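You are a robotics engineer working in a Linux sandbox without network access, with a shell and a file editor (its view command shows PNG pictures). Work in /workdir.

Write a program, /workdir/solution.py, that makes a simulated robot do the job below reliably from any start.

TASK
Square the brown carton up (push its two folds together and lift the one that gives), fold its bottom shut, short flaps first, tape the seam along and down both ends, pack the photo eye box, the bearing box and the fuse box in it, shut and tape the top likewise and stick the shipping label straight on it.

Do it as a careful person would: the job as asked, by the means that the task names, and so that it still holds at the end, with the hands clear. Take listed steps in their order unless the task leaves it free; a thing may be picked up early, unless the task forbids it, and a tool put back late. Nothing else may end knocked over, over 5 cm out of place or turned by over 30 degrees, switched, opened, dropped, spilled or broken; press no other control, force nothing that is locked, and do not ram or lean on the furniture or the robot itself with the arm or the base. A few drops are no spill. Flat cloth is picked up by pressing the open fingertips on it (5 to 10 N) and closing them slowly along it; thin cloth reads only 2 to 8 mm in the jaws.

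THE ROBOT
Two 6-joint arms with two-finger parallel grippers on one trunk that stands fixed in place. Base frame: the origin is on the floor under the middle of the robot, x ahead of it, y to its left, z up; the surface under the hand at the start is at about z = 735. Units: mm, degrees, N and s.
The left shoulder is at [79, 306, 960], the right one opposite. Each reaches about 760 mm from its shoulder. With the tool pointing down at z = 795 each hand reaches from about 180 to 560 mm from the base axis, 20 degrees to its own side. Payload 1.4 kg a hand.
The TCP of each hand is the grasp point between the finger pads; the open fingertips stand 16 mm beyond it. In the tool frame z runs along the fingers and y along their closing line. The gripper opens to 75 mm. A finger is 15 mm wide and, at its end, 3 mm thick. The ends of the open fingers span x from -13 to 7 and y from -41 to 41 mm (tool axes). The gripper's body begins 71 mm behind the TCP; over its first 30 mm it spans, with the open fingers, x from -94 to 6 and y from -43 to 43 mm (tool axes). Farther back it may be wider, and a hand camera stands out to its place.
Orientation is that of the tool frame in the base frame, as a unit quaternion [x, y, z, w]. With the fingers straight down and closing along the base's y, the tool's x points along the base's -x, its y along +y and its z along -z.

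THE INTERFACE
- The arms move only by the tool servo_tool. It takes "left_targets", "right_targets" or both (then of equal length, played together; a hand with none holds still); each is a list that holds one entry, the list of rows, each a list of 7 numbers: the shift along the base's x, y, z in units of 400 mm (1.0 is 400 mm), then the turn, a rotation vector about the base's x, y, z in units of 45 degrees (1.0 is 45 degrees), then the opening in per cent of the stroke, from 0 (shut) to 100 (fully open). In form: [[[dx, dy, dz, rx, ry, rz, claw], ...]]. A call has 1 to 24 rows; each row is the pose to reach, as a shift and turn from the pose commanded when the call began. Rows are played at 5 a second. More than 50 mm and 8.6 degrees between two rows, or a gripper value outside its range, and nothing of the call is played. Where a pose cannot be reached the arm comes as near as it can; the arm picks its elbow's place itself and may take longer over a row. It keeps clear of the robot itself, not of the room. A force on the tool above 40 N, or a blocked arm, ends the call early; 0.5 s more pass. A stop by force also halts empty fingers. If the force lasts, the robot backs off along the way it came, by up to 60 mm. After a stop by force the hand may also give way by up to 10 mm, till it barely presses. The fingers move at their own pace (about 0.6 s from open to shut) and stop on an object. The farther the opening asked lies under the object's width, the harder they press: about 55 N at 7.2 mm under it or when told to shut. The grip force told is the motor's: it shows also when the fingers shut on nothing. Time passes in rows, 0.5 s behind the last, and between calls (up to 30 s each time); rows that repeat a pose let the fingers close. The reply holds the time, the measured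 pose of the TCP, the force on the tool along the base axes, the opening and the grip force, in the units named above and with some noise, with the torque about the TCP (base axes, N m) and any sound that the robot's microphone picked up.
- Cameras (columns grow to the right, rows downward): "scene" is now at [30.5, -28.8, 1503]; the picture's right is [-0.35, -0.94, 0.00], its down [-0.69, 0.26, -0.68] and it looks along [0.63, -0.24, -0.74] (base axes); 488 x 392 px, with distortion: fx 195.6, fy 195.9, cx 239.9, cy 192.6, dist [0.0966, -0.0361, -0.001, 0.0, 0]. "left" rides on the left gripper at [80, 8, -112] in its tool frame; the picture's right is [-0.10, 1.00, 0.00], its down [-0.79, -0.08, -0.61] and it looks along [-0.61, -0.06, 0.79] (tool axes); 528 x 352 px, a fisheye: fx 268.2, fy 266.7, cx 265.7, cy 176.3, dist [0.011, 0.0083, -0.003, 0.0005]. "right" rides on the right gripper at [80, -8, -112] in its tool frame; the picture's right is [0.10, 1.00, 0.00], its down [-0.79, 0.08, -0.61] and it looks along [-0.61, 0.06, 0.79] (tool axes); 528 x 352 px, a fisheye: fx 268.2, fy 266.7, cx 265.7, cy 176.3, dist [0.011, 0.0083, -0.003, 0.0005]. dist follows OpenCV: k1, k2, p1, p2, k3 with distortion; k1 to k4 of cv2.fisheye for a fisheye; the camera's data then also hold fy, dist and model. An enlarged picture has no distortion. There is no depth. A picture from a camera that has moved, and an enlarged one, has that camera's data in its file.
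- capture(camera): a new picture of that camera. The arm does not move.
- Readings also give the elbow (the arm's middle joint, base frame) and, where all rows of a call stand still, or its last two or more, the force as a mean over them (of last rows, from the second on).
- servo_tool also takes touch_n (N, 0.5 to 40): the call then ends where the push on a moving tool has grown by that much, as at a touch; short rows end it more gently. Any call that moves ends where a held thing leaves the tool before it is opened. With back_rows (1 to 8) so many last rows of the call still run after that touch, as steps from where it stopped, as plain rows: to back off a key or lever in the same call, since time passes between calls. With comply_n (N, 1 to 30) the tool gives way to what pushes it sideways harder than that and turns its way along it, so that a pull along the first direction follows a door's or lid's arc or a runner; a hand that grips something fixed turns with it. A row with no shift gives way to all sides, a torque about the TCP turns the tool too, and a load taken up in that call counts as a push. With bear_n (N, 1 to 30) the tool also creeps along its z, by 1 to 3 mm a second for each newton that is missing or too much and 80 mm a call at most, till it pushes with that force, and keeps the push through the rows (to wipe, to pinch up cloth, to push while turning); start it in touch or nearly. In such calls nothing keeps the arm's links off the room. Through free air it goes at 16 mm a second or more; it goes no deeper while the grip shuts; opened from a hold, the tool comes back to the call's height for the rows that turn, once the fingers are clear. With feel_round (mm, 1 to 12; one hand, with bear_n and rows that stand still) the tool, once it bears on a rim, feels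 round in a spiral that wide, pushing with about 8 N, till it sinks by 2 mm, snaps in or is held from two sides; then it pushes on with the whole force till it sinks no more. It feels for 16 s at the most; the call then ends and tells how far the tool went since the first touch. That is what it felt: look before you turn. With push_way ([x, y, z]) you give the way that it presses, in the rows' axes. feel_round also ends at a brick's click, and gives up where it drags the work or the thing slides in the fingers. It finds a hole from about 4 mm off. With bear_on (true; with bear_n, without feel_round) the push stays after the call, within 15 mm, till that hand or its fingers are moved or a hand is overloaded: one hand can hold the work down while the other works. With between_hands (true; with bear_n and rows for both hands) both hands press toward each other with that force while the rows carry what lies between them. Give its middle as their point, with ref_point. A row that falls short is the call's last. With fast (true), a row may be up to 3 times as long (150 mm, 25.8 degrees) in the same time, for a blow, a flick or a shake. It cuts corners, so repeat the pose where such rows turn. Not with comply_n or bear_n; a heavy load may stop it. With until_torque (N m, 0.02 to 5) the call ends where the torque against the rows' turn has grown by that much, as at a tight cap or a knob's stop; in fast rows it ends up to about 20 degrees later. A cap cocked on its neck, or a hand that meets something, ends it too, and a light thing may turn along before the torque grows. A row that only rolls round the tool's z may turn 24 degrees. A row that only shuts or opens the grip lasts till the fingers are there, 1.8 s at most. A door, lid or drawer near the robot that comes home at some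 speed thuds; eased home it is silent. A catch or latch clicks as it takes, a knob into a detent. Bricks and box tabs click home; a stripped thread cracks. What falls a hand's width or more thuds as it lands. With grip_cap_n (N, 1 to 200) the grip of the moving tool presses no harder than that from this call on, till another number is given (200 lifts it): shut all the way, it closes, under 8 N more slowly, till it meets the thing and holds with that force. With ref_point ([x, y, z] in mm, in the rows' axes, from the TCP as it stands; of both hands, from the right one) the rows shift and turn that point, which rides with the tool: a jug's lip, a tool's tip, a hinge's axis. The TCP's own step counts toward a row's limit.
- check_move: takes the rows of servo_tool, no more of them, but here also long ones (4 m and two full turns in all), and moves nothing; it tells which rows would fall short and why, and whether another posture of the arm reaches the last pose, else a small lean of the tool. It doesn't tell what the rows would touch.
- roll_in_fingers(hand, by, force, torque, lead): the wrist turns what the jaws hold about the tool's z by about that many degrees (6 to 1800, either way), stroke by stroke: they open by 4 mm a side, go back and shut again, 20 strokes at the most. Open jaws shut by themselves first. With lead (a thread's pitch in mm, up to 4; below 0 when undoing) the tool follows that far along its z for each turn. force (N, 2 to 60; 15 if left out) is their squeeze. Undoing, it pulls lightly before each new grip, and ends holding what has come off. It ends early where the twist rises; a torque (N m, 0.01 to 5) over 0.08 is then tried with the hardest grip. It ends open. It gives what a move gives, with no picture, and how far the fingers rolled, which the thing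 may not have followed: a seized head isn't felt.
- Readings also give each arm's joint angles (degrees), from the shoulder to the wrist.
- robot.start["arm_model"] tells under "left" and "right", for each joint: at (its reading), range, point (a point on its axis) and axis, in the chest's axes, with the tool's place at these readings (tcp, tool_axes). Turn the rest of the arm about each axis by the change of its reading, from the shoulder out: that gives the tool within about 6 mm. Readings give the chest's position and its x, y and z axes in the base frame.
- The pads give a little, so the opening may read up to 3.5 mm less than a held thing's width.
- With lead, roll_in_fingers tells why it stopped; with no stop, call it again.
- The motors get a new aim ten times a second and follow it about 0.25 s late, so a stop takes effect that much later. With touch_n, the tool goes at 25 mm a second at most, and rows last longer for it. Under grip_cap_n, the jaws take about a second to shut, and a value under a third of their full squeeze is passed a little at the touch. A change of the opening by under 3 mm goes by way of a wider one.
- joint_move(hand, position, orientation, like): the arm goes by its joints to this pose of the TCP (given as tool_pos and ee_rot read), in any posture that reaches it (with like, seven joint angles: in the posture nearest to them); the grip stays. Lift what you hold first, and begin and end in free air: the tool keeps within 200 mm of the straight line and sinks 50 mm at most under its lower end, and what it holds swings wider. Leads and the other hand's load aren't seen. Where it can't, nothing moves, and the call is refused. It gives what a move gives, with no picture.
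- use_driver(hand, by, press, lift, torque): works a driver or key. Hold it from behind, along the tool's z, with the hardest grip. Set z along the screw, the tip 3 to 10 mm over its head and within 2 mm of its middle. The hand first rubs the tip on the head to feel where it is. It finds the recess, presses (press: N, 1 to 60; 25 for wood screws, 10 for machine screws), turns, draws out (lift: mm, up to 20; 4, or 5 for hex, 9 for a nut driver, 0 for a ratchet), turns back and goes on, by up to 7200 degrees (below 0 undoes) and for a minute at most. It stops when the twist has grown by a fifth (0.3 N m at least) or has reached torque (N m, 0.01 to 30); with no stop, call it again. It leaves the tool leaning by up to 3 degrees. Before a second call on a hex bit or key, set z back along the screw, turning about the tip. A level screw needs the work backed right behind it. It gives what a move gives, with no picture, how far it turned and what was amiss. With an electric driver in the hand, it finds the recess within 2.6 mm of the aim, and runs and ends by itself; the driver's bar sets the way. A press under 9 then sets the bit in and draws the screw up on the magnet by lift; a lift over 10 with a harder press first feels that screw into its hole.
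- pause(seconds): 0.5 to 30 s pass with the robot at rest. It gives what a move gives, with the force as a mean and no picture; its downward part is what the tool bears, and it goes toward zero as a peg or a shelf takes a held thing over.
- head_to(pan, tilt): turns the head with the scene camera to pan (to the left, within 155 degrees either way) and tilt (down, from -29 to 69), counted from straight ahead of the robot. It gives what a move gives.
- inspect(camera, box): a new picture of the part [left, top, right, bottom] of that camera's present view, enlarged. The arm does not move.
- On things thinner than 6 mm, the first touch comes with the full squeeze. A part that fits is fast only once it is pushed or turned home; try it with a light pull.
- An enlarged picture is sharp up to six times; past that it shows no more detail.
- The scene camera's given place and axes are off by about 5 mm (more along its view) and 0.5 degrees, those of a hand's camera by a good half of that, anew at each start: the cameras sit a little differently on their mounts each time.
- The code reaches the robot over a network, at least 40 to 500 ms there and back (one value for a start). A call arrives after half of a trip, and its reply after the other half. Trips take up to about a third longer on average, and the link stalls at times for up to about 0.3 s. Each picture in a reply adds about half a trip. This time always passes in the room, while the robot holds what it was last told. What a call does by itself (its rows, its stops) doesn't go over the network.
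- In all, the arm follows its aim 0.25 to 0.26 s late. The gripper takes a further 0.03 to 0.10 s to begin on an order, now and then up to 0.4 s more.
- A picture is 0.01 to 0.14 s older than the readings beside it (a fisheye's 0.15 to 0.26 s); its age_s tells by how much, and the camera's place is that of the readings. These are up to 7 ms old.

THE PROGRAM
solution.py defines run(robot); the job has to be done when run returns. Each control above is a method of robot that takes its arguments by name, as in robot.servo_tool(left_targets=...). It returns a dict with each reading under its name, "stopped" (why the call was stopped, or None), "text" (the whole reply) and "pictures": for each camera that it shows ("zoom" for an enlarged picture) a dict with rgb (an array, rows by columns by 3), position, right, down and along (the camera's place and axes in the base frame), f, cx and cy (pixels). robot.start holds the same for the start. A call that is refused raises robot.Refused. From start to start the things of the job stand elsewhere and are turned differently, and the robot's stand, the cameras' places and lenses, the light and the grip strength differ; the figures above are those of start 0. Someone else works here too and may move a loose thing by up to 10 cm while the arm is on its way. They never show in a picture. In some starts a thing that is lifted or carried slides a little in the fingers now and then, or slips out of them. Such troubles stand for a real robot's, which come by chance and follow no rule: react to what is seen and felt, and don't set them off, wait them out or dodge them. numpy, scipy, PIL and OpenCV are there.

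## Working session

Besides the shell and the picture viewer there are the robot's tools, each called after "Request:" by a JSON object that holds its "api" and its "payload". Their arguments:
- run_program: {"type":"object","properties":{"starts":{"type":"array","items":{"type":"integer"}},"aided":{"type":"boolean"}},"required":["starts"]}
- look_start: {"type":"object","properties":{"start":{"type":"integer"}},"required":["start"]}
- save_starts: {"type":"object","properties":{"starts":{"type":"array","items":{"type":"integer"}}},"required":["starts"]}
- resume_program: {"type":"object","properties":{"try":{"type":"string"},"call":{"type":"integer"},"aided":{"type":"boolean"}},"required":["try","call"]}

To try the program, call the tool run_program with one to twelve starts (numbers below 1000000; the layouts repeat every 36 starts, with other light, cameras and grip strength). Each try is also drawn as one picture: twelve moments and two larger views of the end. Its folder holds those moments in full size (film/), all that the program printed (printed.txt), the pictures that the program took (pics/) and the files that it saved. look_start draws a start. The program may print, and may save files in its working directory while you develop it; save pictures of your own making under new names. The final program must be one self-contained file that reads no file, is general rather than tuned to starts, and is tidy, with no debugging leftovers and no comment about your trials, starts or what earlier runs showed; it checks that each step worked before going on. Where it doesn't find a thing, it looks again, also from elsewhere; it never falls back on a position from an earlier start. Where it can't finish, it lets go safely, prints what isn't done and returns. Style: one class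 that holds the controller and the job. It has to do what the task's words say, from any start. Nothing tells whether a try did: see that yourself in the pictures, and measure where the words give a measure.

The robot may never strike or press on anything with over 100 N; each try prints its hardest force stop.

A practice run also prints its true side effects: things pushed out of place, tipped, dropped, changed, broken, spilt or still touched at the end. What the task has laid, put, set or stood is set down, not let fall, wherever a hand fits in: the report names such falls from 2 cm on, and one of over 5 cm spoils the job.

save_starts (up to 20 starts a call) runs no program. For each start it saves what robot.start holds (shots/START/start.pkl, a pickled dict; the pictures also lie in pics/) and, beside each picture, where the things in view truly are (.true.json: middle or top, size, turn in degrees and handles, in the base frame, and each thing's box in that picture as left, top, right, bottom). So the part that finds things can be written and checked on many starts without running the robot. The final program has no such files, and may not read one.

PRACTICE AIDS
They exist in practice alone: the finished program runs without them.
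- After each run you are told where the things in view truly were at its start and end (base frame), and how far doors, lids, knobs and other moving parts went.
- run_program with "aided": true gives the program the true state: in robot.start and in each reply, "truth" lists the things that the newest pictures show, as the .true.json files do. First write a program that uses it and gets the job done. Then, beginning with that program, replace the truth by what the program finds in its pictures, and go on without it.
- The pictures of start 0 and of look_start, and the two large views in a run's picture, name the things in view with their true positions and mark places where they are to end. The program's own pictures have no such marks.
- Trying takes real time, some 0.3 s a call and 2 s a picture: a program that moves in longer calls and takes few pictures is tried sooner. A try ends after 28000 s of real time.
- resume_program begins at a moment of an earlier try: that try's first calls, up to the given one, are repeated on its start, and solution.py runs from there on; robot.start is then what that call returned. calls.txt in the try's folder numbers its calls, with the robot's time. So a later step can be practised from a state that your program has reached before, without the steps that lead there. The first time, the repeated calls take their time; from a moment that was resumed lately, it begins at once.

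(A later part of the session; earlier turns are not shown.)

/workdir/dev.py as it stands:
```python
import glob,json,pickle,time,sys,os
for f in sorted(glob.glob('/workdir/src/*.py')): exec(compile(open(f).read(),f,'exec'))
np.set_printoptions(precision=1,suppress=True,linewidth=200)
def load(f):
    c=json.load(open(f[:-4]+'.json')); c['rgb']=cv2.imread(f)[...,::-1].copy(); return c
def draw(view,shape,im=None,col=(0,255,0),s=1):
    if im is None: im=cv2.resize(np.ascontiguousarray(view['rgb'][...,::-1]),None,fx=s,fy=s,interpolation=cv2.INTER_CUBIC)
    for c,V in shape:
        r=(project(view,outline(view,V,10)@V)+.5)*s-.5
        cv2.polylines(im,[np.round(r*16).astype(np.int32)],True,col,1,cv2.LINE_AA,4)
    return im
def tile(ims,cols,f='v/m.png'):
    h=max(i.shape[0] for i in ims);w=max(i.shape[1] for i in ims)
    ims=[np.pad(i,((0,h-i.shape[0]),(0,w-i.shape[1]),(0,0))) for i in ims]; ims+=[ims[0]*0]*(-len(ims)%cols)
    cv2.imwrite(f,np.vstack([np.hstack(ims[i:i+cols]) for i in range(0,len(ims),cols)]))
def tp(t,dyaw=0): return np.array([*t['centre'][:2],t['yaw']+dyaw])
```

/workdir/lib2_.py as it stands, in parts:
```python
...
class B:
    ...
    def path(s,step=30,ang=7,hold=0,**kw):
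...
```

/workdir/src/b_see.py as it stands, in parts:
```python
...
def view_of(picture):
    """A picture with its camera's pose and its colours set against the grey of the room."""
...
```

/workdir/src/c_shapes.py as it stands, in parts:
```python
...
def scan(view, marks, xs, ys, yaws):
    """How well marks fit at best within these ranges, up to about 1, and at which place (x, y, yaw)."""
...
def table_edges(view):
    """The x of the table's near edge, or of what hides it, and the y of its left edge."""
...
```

```bash
cd /workdir
for r in 013 016 018 019 021 024 025; do echo "#### $r"; awk '/^def run|^def [a-z]*\(b/{p=1} p' runs/${r}_start28/solution.py | awk '/^def run/{p=1} p' ; done
```

```text
#### 013
def run(robot):
    b=begin(robot,None,6); b.load('009_start28/a')
    C=np.array([411,-150,800.])
    RL=rot(X,-28)@DOWN; RR=rot(X,28)@DOWN
    zr=741
    b.mv(left=([411,-8,737],RL),right=([411,-396,zr],RR),hold=2,step=8)
    b.mv(left=([411,-18,736.5],RL),right=([411,-383,743],RR),hold=2,step=4)
    A=np.array([411,-17.5,736.5]); Bh=np.array([411,-235,738.5])
    def at(th,f,r=148):
        P=Bh+r*np.array([0,-np.cos(np.radians(th)),np.sin(np.radians(th))]); u=unit(A-P)
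        return (A,rot(X,-28-max(0,th-45)*.4)@DOWN,0,-u*f-Z),(P,rot(X,28+min(th,60)*.25)@DOWN,0,u*f+.5*Z)
    def do(*l):
        w=[at(*a) for a in l]; b.mv(left=[x[0] for x in w],right=[x[1] for x in w],hold=2,step=10)
    do((1,5),(2,10));do((4,16));b.show(C);do((6,20));b.show(C)
    do((12,14),(20,8));b.show(C)
    do((30,5),(45,4),(60,3));b.show(C)
    do((75,3),(90,3));b.show(C);b.mark()
    b.mv(left=([411,10,737],),right=([411,-330,890],),step=10,hold=5);b.show(C)
    b.end()
#### 016
def run(robot):
    b=begin(robot)
    G=np.array([440,-536,764.]); Rg=rot(Z,10)
    a=45
    Rt=Rg@rot(Y,-a)@DOWN
    H=G+Rg@[-50,-20,0]+[0,0,-2]
    tip=H+Rt[:,2]*20
    print(ik('right',H,Rt))
    b.mv(left=([300,250,950],DOWN),right=(tip+[0,0,110],Rt,70),hold=1)
    b.mv(right=(tip,),step=15,hold=2)
    b.cap('right')
    b.mv(right=(None,None,0),hold=4)
    b.mark('gripped')
    b.cap('right')
    b.mv(right=(tip+[0,0,120],),step=15,hold=3)
    print(b.r['text'][:900])
    b.head(G); b.show(G+[0,0,100],500)
    # carry to the middle, plane flat
    R2=rot(Z,55)@rot(Y,-a)@DOWN
    b.mv(right=([340,-230,850],R2),hold=2)
    b.mark('carried')
    P=np.array([340,-230,850])+rot(Z,55)@[180,-30,15]
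    b.head(P); b.show(P,200)
    b.mv(left=(P+[-30,70,50],rot(Z,-50)@rot(Y,-10)@DOWN),hold=2)
    b.cap('left'); b.zoom(P,130,'left')
    b.end()
#### 018
def run(robot):
    b=begin(robot,'013_start28',20)
    C=np.array([411,-110,800.])
    A=np.array([411,-18,737]); Bh=np.array([411,-238,738.5])
    RL=rot(X,-62)@DOWN
    def at(th,f,r=146,el=None):
        c,s=np.cos(np.radians(th)),np.sin(np.radians(th)); n=np.array([0,s,c])
        P=Bh+r*np.array([0,-c,s])-n*1; u=unit(A-P) if el is None else np.array([0,np.cos(np.radians(el)),-np.sin(np.radians(el))])
        return (P,rot(X,np.interp(th,[30,90,150],[45,43,10]))@DOWN,0,u*f)
    b.mv(left=(A,RL,0,[0,-3,-1.5]),right=at(95,4),hold=1,step=10)
    b.mv(right=[at(t,4) for t in (105,115)],hold=2,step=10); b.show(C)
    b.mv(right=[at(t,4) for t in (122,)],hold=2,step=10); b.show(C); b.mark()
    b.mv(left=(A+[0,110,10],),right=at(122,4,el=70),hold=1); b.show(C)
    b.mv(right=[at(t,4,el=75) for t in (130,140)],hold=2,step=10); b.show(C); b.mark()
    b.mv(right=[at(t,0) for t in range(130,50,-10)],hold=5,step=15); b.show(C); b.mark()
    b.end()
#### 019
def run(robot):
    b=begin(robot,'018_start28',32)
    C=np.array([419,-121,813.4]); yaw=-2
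    b.mv(left=([419,70,850],rot(X,-50)@DOWN),right=([411,-310,870],),hold=0)
    S=lambda *a,**k:(lambda h:squeeze(h,*a,**k))
    both(b,[S(C+[0,0,30],yaw,160,20,0),S(C,yaw,130,0,0)],hold=1)
    both(b,[S(C,yaw,116,0,0),S(C,yaw,115,0,7)],hold=2,step=8); b.show(C); b.mark()
    def at(a): return S([C[0],C[1],735+8+78.4*cosd(a)+126*sind(a)],yaw,115,a*.92,7,lift=.6)
    both(b,[at(a) for a in range(0,46,5)],hold=1,step=15); b.show(C+[0,0,60])
    both(b,[at(a) for a in range(50,91,5)],hold=1,step=15); b.show(C+[0,0,60])
    C[2]=861
    both(b,[S(C,yaw,115,83,7),S(C,yaw,115,83,0),S(C,yaw,150,70,0)],hold=1,step=10); b.show(C+[0,0,60]); b.mark()
    b.end()
#### 021
def run(robot):
    b=begin(robot,'020_start28',55)
    C=np.array([415.3,-120.3,908.5]); Rz=rot(Z,-1.3)
    def F(al,off=4,t=38,r=55,f=0):
        def w(h):
            n=-SIDE[h]*Rz@Y; u=Z*cosd(al)+n*sind(al); v=n*cosd(al)-Z*sind(al)
            return (C-n*110+u*r-v*(3.4+off),Rz@rot(X,-SIDE[h]*t)@rot(Z,-SIDE[h]*75)@DOWN,0,v*f)
        return w
    both(b,[F(a,t=np.interp(a,[90,140],[38,30]),f=1.5) for a in range(70,141,10)],hold=2,step=15); b.show(C,400)
    robot2=b.robot; robot2.pause(seconds=15); b.show(C,400)
    both(b,[F(a,8,t=35) for a in range(130,30,-15)],hold=2,step=20); b.show(C,400)
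    robot2.pause(seconds=10); b.show(C,400); b.mark()
    R0=rot(Y,-18)@DOWN
    def G(a,z=965,g=40): return (C*[1,1,0]+rot(Z,a-1.3)@[-76.7,0,z],rot(Z,90+a-1.3)@R0,g)
    b.mv(left=([400,120,990],),right=([400,-200,1020],))
    jv(b,left=([300,250,950],DOWN),right=G(0,1010))
    b.mv(right=G(0),hold=1); b.mv(right=G(0,g=0),hold=3,grip_cap_n=25)
    b.mv(right=[G(a,g=0) for a in range(0,-89,-8)],hold=2,step=12); b.show(C,450)
    b.mv(right=G(-88),hold=2);b.mv(right=G(-88,1010),hold=1); b.show(C,450); b.mark()
    b.end()
#### 024
def run(robot):
    b=begin(robot,'023_start28',53)
    C=np.array([415.3,-122,908.5]); F=lambda *a,**k:crease(C,-2,*a,**k)
    both(b,[F(a) for a in (70,90,110,120,130,140,150,162)],hold=15,step=15); b.show(C,400)
    both(b,[F(a,back=5,slack=10) for a in (140,125,110,90,70,50)],hold=2,step=20); b.show(C,400); b.mark()
    R0=rot(Y,-18)@DOWN
    def G(a,z=965,g=40): return (C*[1,1,0]+rot(Z,a-1.7)@[-76.7,0,z],rot(Z,90+a-1.7)@R0,g)
    b.mv(left=([380,60,1000],),right=([380,-240,1020],))
    jv(b,left=([300,250,950],DOWN),right=G(0,1015))
    b.mv(right=G(0),hold=1); b.mv(right=G(0,g=0),hold=3,grip_cap_n=25)
    b.mv(right=[G(a,g=0) for a in range(0,-89,-8)],hold=2,step=12)
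    b.mv(right=G(-88),hold=2);b.mv(right=G(-88,1015),hold=1); b.show(C,450); b.mark()
    C=np.array([415,-121,912]); Rz=rot(Z,0)
    def F(al,off=4,t=38,r=55,f=0):
        def w(h):
            n=-SIDE[h]*Rz@Y; u=Z*cosd(al)+n*sind(al); v=n*cosd(al)-Z*sind(al)
            return (C-n*75+u*r-v*(3.4+off),Rz@rot(X,-SIDE[h]*t)@DOWN,0,v*f)
        return w
    b.mv(right=([400,-250,1015],),grip_cap_n=200)
    jv(b,left=F(0,50)('left'),right=F(0,50)('right'))
    both(b,[F(0,10)],hold=1)
    both(b,[F(a,f=min(4,a/10)) for a in range(0,41,10)],hold=2,step=10); b.show(C,400); b.mark()
    both(b,[F(a,f=6,r=50,off=2) for a in range(50,91,10)],hold=2,step=10); b.show(C,400)
    b.robot.pause(seconds=8); b.mark()
    both(b,[F(a,8) for a in range(75,10,-15)],hold=2,step=20); b.show(C,400); b.mark()
    b.end()
#### 025
def run(robot):
    b=begin(robot,'024_start28',76)
    C=np.array([412,-119,915.4]); d=-rot(Z,1.5)@X
    RL=rot(Z,-48)@rot(Y,-40)@DOWN
    def H(y,z,f,x=-45,g=55): return (C+[x,y,z],RL,g,-Z*f)
    b.mv(left=[(C+[0,40,35],),(C+[-10,60,65],)])
    b.mv(left=[H(25,65,0),H(17,50,0)],hold=1)
    b.mv(left=[H(10,35,3),H(4,20,6),H(0,8,9),H(0,0,14)],hold=2,step=8); b.show(C,400)
    b.mv(right=[(C+[0,-50,40],),(C+[0,-160,60],)]); b.show(C,400); b.mark()
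    G=rot(Z,10); r=np.array([440,-536,764.])+G@ROLLER
    jv(b,right=gun_at(G,r+Z*110,g=70,w=0))
    b.mv(right=gun_at(G,r,g=70,w=0),step=15,hold=1)
    b.mv(right=gun_at(G,r,w=0),hold=4)
    b.mv(right=[gun_at(G,r+Z*5),gun_at(G,r+Z*150)],hold=1)
    jv(b,right=[gun_at(gunR(-rot(Z,-15)@X,50),np.array([540,-400,900.]))])
    b.mv(right=[gun_at(gunR(d,65),C-d*160+[0,-120,-10]),gun_at(gunR(d,70),C-d*150+[0,0,-45])],hold=2)
    gshow(b,C+[30,0,50],d,600); b.mark()
    b.end()
```

```bash
cd /workdir && for r in 029 031 032 033 034 035; do echo "#### $r"; awk '/^def run/{p=1} p' runs/${r}_start28/solution.py ; done; echo; cat runs/018_start28/printed.txt | cut -c1-200
```

```text
#### 029
def run(robot):
    b=begin(robot,'028_start28',116)
    C=np.array([412.5,-123,912.]); d=-rot(Z,1.)@X
    def at(s,z,th,fs=0,fz=0): return gun_at(gunR(d,th),C+d*s+Z*(z+4),d*fs+Z*fz)
    b.mv(right=[at(140,-56,50),at(150,-40,48),at(150,20,48)],hold=1)
    b.mv(left=[(np.array([412,-20,960.]),),(np.array([380,120,1000.]),)],hold=1)
    G=rot(Z,10); r=np.array([440,-536,764.])+G@ROLLER
    jv(b,right=[gun_at(gunR(-rot(Z,-15)@X,50),np.array([440,-400,900.])),gun_at(G,r+Z*110)])
    b.show(C+[-50,0,-20],350)
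    b.mv(right=[gun_at(G,r+Z*10),gun_at(G,r,w=2)],step=15,hold=2)
    b.mv(right=gun_at(G,r,g=70,w=0),hold=3)
    b.mv(right=gun_at(G,r+Z*110,g=70,w=0),hold=1)
    b.show(r,450); b.mark()
    R=rot(Z,-60)@rot(Y,-45)@DOWN@rot(Z,88)
    jv(b,left=[(np.array([600,-70,975.]),R)],hold=2)
    b.zoom(np.array([526,-120,885]),200,'left')
    jv(b,left=[(np.array([380,150,1000.]),rot(Z,-30)@rot(Y,-30)@DOWN)],hold=2)
    b.end()
#### 031
def run(robot):
    b=begin(robot,'025_start28',90)
    C=np.array([412.5,-120,912.]); d=-rot(Z,1.)@X
    L=[*b.want['left'],55,16]
    def at(s,z,th,fs=0,fz=0): return gun_at(gunR(d,th),C+d*s+Z*(z+2),d*fs+Z*fz)
    def go(*w,hold=1,step=10):
        b.quiet=True
        b.mv(right=[at(*a) for a in w],left=[(*L[:3],-Z*L[3]-d*(a[3] if len(a)>3 else 0)*.8) for a in w],hold=hold,step=step); r,th,ln=gun_now(b,d)
        print(f'    {w[-1]} s {(r-C)@d:.0f} z {r[2]-2-C[2]:.0f} lat {(r-C)@np.cross(Z,d):.0f} th {th:.0f} lean {ln:.0f} M',b.r['right_moment'])
    go((-140,-62,76),(-125.4,-62,76,2),(-125.4,-62,76,6))
    go((-125.4,-30,76,6))
    go((-125.4,-12,76,6))
    go((-125.4,-12,76,1))
    go((-125.4,3,74,1),(-119,14,72,0,-1),(-102,15.4,70,0,-1))
    go((-102,15.4,70,0,-8))
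    go((-65,15.4,70,0,-9)); b.mark()
    RL=rot(Z,-65)@rot(Y,-48)@DOWN
    P=np.array([412,-120+66,915.4])
    b.mv(left=[(C+[-50,10,30],None,55),(C+[-40,80,50],RL,0),(P+[0,0,8],RL,0),(P,RL,0,-Z*14)],hold=1,step=15); L=[P,RL,0,14]
    go((-20,15.4,65,0,-9),(40,15.4,55,0,-9),(80,15.4,47,0,-8),step=15); b.mark()
    go((97,15.4,45,0,-7))
    go((100,15.4,45,0,-1))
    go((120,15,43,0,0),(130,2,43),(128,-12,43,-.5))
    go((125.4,-14,43,-2))
    go((125.4,-14,43,-6))
    go((125.4,-35,43,-6))
    go((125.4,-58,43,-6)); b.mark()
    go((125.4,-58,43,-2))
    go((126,-60,50,-2,-1))
    go((127,-62,56,-2,-2))
    go((140,-60,50),(150,-40,48),(150,20,48))
    b.mv(left=[(np.array([412,-20,960.]),),(np.array([380,120,1000.]),)],hold=1)
    G=rot(Z,10); r=np.array([440,-536,764.])+G@ROLLER
    jv(b,right=[gun_at(gunR(-rot(Z,-15)@X,50),np.array([440,-400,900.])),gun_at(G,r+Z*110)])
    b.show(C+[-50,0,-20],350)
    b.mv(right=[gun_at(G,r+Z*10),gun_at(G,r,w=2)],step=15,hold=2)
    b.mv(right=gun_at(G,r,g=70,w=0),hold=3)
    b.mv(right=gun_at(G,r+Z*110,g=70,w=0),hold=1)
    R=rot(Z,-60)@rot(Y,-45)@DOWN@rot(Z,88)
    jv(b,left=[(np.array([595,-88,975.]),R,100)],hold=2)
    b.zoom(np.array([526,-120,885]),200,'left')
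    jv(b,left=[(np.array([380,150,1000.]),rot(Z,-30)@rot(Y,-30)@DOWN)],hold=2); b.mark()
    b.end()
#### 032
def run(robot):
    b=begin(robot,'031_start28',102)
    C=np.array([412.5,-120,912.]); d=-rot(Z,1.)@X
    L=[*b.want['left'],0,16]
    def at(s,z,th,fs=0,fz=0): return gun_at(gunR(d,th),C+d*s+Z*(z+2),d*fs+Z*fz)
    def go(*w,hold=1,step=10):
        b.quiet=True
        b.mv(right=[at(*a) for a in w],left=[(*L[:3],-Z*L[3]-d*(a[3] if len(a)>3 else 0)*.8) for a in w],hold=hold,step=step); r,th,ln=gun_now(b,d)
        print(f'    {w[-1]} s {(r-C)@d:.0f} z {r[2]-2-C[2]:.0f} lat {(r-C)@np.cross(Z,d):.0f} th {th:.0f} lean {ln:.0f} M',b.r['right_moment'])
        return 'snap' in b.r.get('heard','')
    go((120,17,43,0,0),(133,2,43),(132,-28,43,0,-1))
    go((125.4,-28,43,-2,-1))
    go((125.4,-28,43,-5.5,-1))
    go((125.4,-42,43,-5.5,-1))
    go((125.4,-56,43,-5.5,-1)); b.mark()
    for a in ((125.4,-56,43,-2,-1),(125.4,-56,50,-1.5,-1),(127,-56,55,-1.5,-1),(129,-56,60,-1.5,-1),(129,-64,58,-1.5,-1),(129,-72,57,-1.5,-1)):
        if go(a): break
    b.mark()
    go((140,-60,50),(150,-40,48),(150,20,48))
    b.mv(left=[(np.array([412,-20,960.]),),(np.array([380,120,1000.]),)],hold=1)
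    G=rot(Z,10); r=np.array([440,-536,764.])+G@ROLLER
    jv(b,right=[gun_at(gunR(-rot(Z,-15)@X,50),np.array([440,-400,900.])),gun_at(G,r+Z*110)])
    b.show(C+[-50,0,-20],350)
    b.mv(right=[gun_at(G,r+Z*10),gun_at(G,r,w=2)],step=15,hold=2)
    b.mv(right=gun_at(G,r,g=70,w=0),hold=3)
    b.mv(right=gun_at(G,r+Z*110,g=70,w=0),hold=1); b.mark()
    b.end()
#### 033
def run(robot):
    b=begin(robot,'031_start28',123)
    Lb=np.array([586,125,810.]); e=X
    r=b.robot.check_move(left_targets=[[[0,0,0,0,0,0,50]]]); print(r.get('text'))
    b.zoom(Lb,240)
    R=rot(Y,20)@FWD@rot(Z,-90)
    print(R, ik('left',Lb-e*70,R))
    E=Lb-e*57
    jv(b,left=[(E-e*60+Z*110,R,45),(E-e*35+Z*10,R,45)],hold=2)
    b.cap('left'); b.zoom(Lb,240)
    b.mv(left=[(E-e*10+Z*0,),(E+e*14-Z*1,)],step=10,hold=2); b.zoom(Lb,240); b.mark()
    b.mv(left=[(None,None,0)],hold=5); b.zoom(Lb-e*30,200,'left'); b.mark()
    b.mv(left=[(E+e*10+Z*15,)],step=5,hold=2); b.zoom(Lb,240)
    b.mv(left=[(E-e*10+Z*45,)],step=5,hold=2); b.zoom(Lb,240)
    b.mv(left=[(E-e*60+Z*100,)],step=10,hold=2); b.zoom(Lb-e*30+Z*60,300); b.cap('left'); b.mark()
    print([t for t in b.truth if 'label' in t['name']])
    b.end()
#### 034
def run(robot):
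    b=begin(robot,'033_start28',141)
    C=np.array([419,-121,915.4]); A=rot(Z,-35); e=A@X; n=A@Y
    def lab(): print('   ',[(t['centre'],t['yaw'],t['tilt'],t['foot_top_z']) for t in b.truth if 'shipping' in t['name']])
    p,Rc=b.cmd['right']
    try:
        t0=b.r['time_s']; r=b.robot.joint_move(hand='right',position=[float(x) for x in p+[0,0,3]],orientation=[float(x) for x in Rot.from_matrix(Rc).as_quat()]); print('JM',r['time_s']-t0,r['right_tool_pos'],p,r['stopped'],r['text'][-200:]); b.cmd['right']=(p+[0,0,3],Rc)
    except robot.Refused as x: print('refused',x)
    R=A@rot(Y,22)@FWD@rot(Z,-90); F=C+e*57
    RR=rot(Z,40)@rot(Y,-25)@DOWN
    b.mv(left=[(np.array([440,110,1010.]),)])
    jv(b,left=[(F-e*76+Z*85,R)],right=[(np.array([440,-400,1000.]),RR,0),(F+[-20,-70,60],RR,0)],hold=3); b.zoom(C,300); lab()
    b.mv(left=[(F-e*78+Z*50,R),(F-e*92+Z*30,R)],step=6,hold=2); b.zoom(C,300); lab(); b.mark()
    b.mv(right=[(F-e*12+Z*30,),(F-e*12,RR,0,-Z*5)],step=10,hold=3); b.zoom(C,300); lab()
    b.mv(left=[(F-e*99+Z*9,R)],step=6,hold=2); b.zoom(C,300); lab(); b.mark()
    b.mv(left=[(None,None,14)],hold=3); b.zoom(C,300); lab()
    b.mv(left=[(F-e*130+Z*15,R),(F-e*170+Z*50,R)],step=6,hold=2); b.zoom(C,300); lab(); b.mark()
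    b.mv(right=[(F-e*105,RR,0,-Z*5-e*2)],step=10,hold=2)
    b.mv(right=[(F-e*105+Z*30,RR,0),(C+[0,-200,80],)],hold=1); b.zoom(C,300); lab(); b.mark()
    b.end()
#### 035
def run(robot):
    b=begin(robot,'031_start28',123)
    C=np.array([419,-121,861.]); yaw=2
    S=lambda *a,**k:(lambda h:squeeze(h,*a,**k))
    jv(b,left=S(C+[0,0,60],yaw,170,20,0)('left'),right=S(C+[0,0,60],yaw,170,20,0)('right'))
    for h0,h1 in ((126,113.4),(113.4,54.4)):
        C[2]=735+h0
        both(b,[S(C,yaw,105,0,0)],hold=1)
        both(b,[S(C,yaw,80,0,0),S(C,yaw,79,0,7)],hold=2,step=8)
        def at(a): return S([C[0],C[1],735+10+h0*cosd(a)+h1*sind(a)],yaw,79,a*.92,7,lift=.8)
        both(b,[at(a) for a in range(0,91,5)],hold=1,step=15); b.show(C)
        C[2]=735+h1
        both(b,[S(C,yaw,79,83,7),S(C,yaw,79,83,0),S(C,yaw,112,70,0)],hold=1,step=10); b.show(C); b.mark()
    both(b,[S(C+[0,0,100],yaw,170,50,0)],hold=1)
    jv(b,left=([560,110,1100],rot(Z,-20)@rot(Y,-100)@DOWN,100),right=([560,-200,1100],rot(Z,20)@rot(Y,-100)@DOWN,0),hold=2)
    b.zoom([500,130,1090],300); b.zoom([500,-220,1090],300); b.show(C); b.mark()
    b.end()

30s l [425.2 -28.4 762.1] e[ 14. -10.  25.] F[-2.  3.  8.] w0 r [ 410.1 -218.5  887.7] e[-1.  8.  4.] F[ 2. -2.  2.] w0
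32s r [ 411.8 -170.4  871.2] e[ 1.  7. -0.] F[ 2. -1.  1.] w0
    Bw=52 bbf=0 bro[418.0, -136.0, 753.0] y-94 t9 btf=0 fbf=0 lbf=0 ltf=0 lw=128 rbf=-0 rtf=-0 rw=128
34s r [ 411.  -155.8  862.3] e[ 0.  6. -1.] F[-1. -0.  1.] w0
    Bw=45 bbf=0 bro[418.0, -136.0, 754.0] y-94 t8 btf=0 fbf=0 lbf=0 ltf=0 lw=135 rbf=-0 rtf=-0 rw=135
== call 26 
35s l [418.9  80.4 765.6] e[  8. -12.  19.] F[-0. -2.  5.] w0 r [ 411.4 -157.7  860.8] e[ 0.  4. -2.] F[0. 2. 3.] w0
    Bw=54 bbf=0 bro[416.0, -131.0, 737.0] y-93 t0 btf=0 fbf=0 lbf=0 ltf=0 lw=126 rbf=-0 rtf=-0 rw=126
38s r [ 412.3 -131.   839.5] e[ 1. -4.  6.] F[-2. -4.  6.] w0
    Bw=45 bbf=0 bro[418.0, -120.0, 737.0] y-93 t0 btf=0 fbf=0 lbf=0 ltf=0 lw=135 rbf=-0 rtf=-0 rw=135
== call 30 
43s r [ 411.2 -310.4  866.6] e[0. 2. 2.] F[-2.  1.  0.] w0
    Bw=94 bbf=0 bro[419.0, -119.0, 737.0] y-92 t0 btf=0 lbf=0 ltf=0 lw=86 rbf=-0 rtf=-0 rw=86
== call 32 
```

```bash
cd /workdir && cat > c8.py <<'E'
from dev import *
N={'carton':'brown carton','label':'shipping label','tape gun':'red tape gun','leaflet':'carton leaflet'}
out={}
for s in range(36):
    T={}
    for f in glob.glob(f'shots/{s}/pics/*.true.json')+glob.glob(f'runs/036_start{s}/pics/*.true.json'):
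        for t in json.load(open(f))['things']: T[t['name']]=t
    if os.path.exists(f'runs/036_start{s}/log.pkl'): T.update(pickle.load(open(f'runs/036_start{s}/log.pkl','rb'))['truth'])
    d=pickle.load(open(f'shots/{s}/start.pkl','rb')); V=[view_of(d['pictures'][k]) for k in ('scene','right')]
    sv=sorted(glob.glob(f'runs/036_start{s}/pics/*_scene.png'))
    if sv: V=[view_of(load(sv[1]))]+V
    try: near,left=table_edges(V[0])
    except Exception as e: near,left=0,0
    P={'edges':(near,left)}; o=f'{s:2d} {near:.0f} {left:.0f}'
    for n in MARKS:
        t=T.get(N.get(n,n)); sc=9
        if t: p=tp(t,90*(n in('label','leaflet')))
        elif n=='carton':
            t=T['brown carton inside']; p=tp(t); p[:2]+=45*np.array([-sin(p[2]),cos(p[2])])
        else:
            sc,p=max(scan(v,MARKS[n],(600,1000) if n=='leaflet' else (330,700),(-520,-100) if n=='leaflet' else (-750,-430),range(-20,41,4)) for v in V); p=np.array(p)
        P[n]=p
        if n not in BOXES: o+=f' |{n[:3]} {p[0]:.0f} {p[1]:.0f} {p[2]:.0f}'+(f' ({sc:.2f})' if sc<9 else '')
    out[s]=P; print(o)
pickle.dump(out,open('layouts.pkl','wb'))
E
python3 c8.py 2>&1 | grep -v Warn
```

```text
 0 284 318 |car 459 -256 -82 |tap 474 -583 12 |lab 682 -18 32 |lea 860 -340 -4 (0.89)
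 1 194 310 |car 337 -237 -68 |tap 371 -626 3 |lab 568 33 22 |lea 652 -434 1
 2 280 464 |car 452 -105 -106 |tap 506 -518 7 |lab 680 175 -30 |lea 812 -184 4 (0.87)
 3 288 328 |car 487 -222 -78 |tap 514 -654 20 (0.94) |lab 638 -34 -2 |lea 856 -412 8 (0.49)
 4 374 308 |car 483 -238 -92 |tap 606 -598 32 (0.82) |lab 745 -105 19 |lea 952 -448 -4 (0.78)
Traceback (most recent call last):
  File "/workdir/c8.py", line 19, in <module>
    t=T['brown carton inside']; p=tp(t); p[:2]+=45*np.array([-sin(p[2]),cos(p[2])])
                                  ~~^^^
  File "/workdir/dev.py", line 16, in tp
    def tp(t,dyaw=0): return np.array([*t['centre'][:2],t['yaw']+dyaw])
                                        ~^^^^^^^^^^
KeyError: 'centre'
```

```bash
cd /workdir; ls; ls src; wc -l src/*
```

```text
L.py
a1.py
a10.py
a2.py
a3.py
a4.py
a5.py
a6.py
a7.py
a8.py
a8b.py
a9.py
c1.py
c2.py
c3.py
c4.py
c5.py
c6.py
c7.py
c8.py
cams.pkl
dev.py
dry.py
hand.pkl
kin.py
kin0.py
last.sh
lib0.py
lib1.py
lib2.py
lib2_.py
lib3.py
mk.sh
mont.py
pics
runs
shots
solution.py
src
start0
sum.py
t.py
tb.py
v
vis0.py
a_geo.py
b_see.py
c_shapes.py
  151 src/a_geo.py
  186 src/b_see.py
  135 src/c_shapes.py
  472 total
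```

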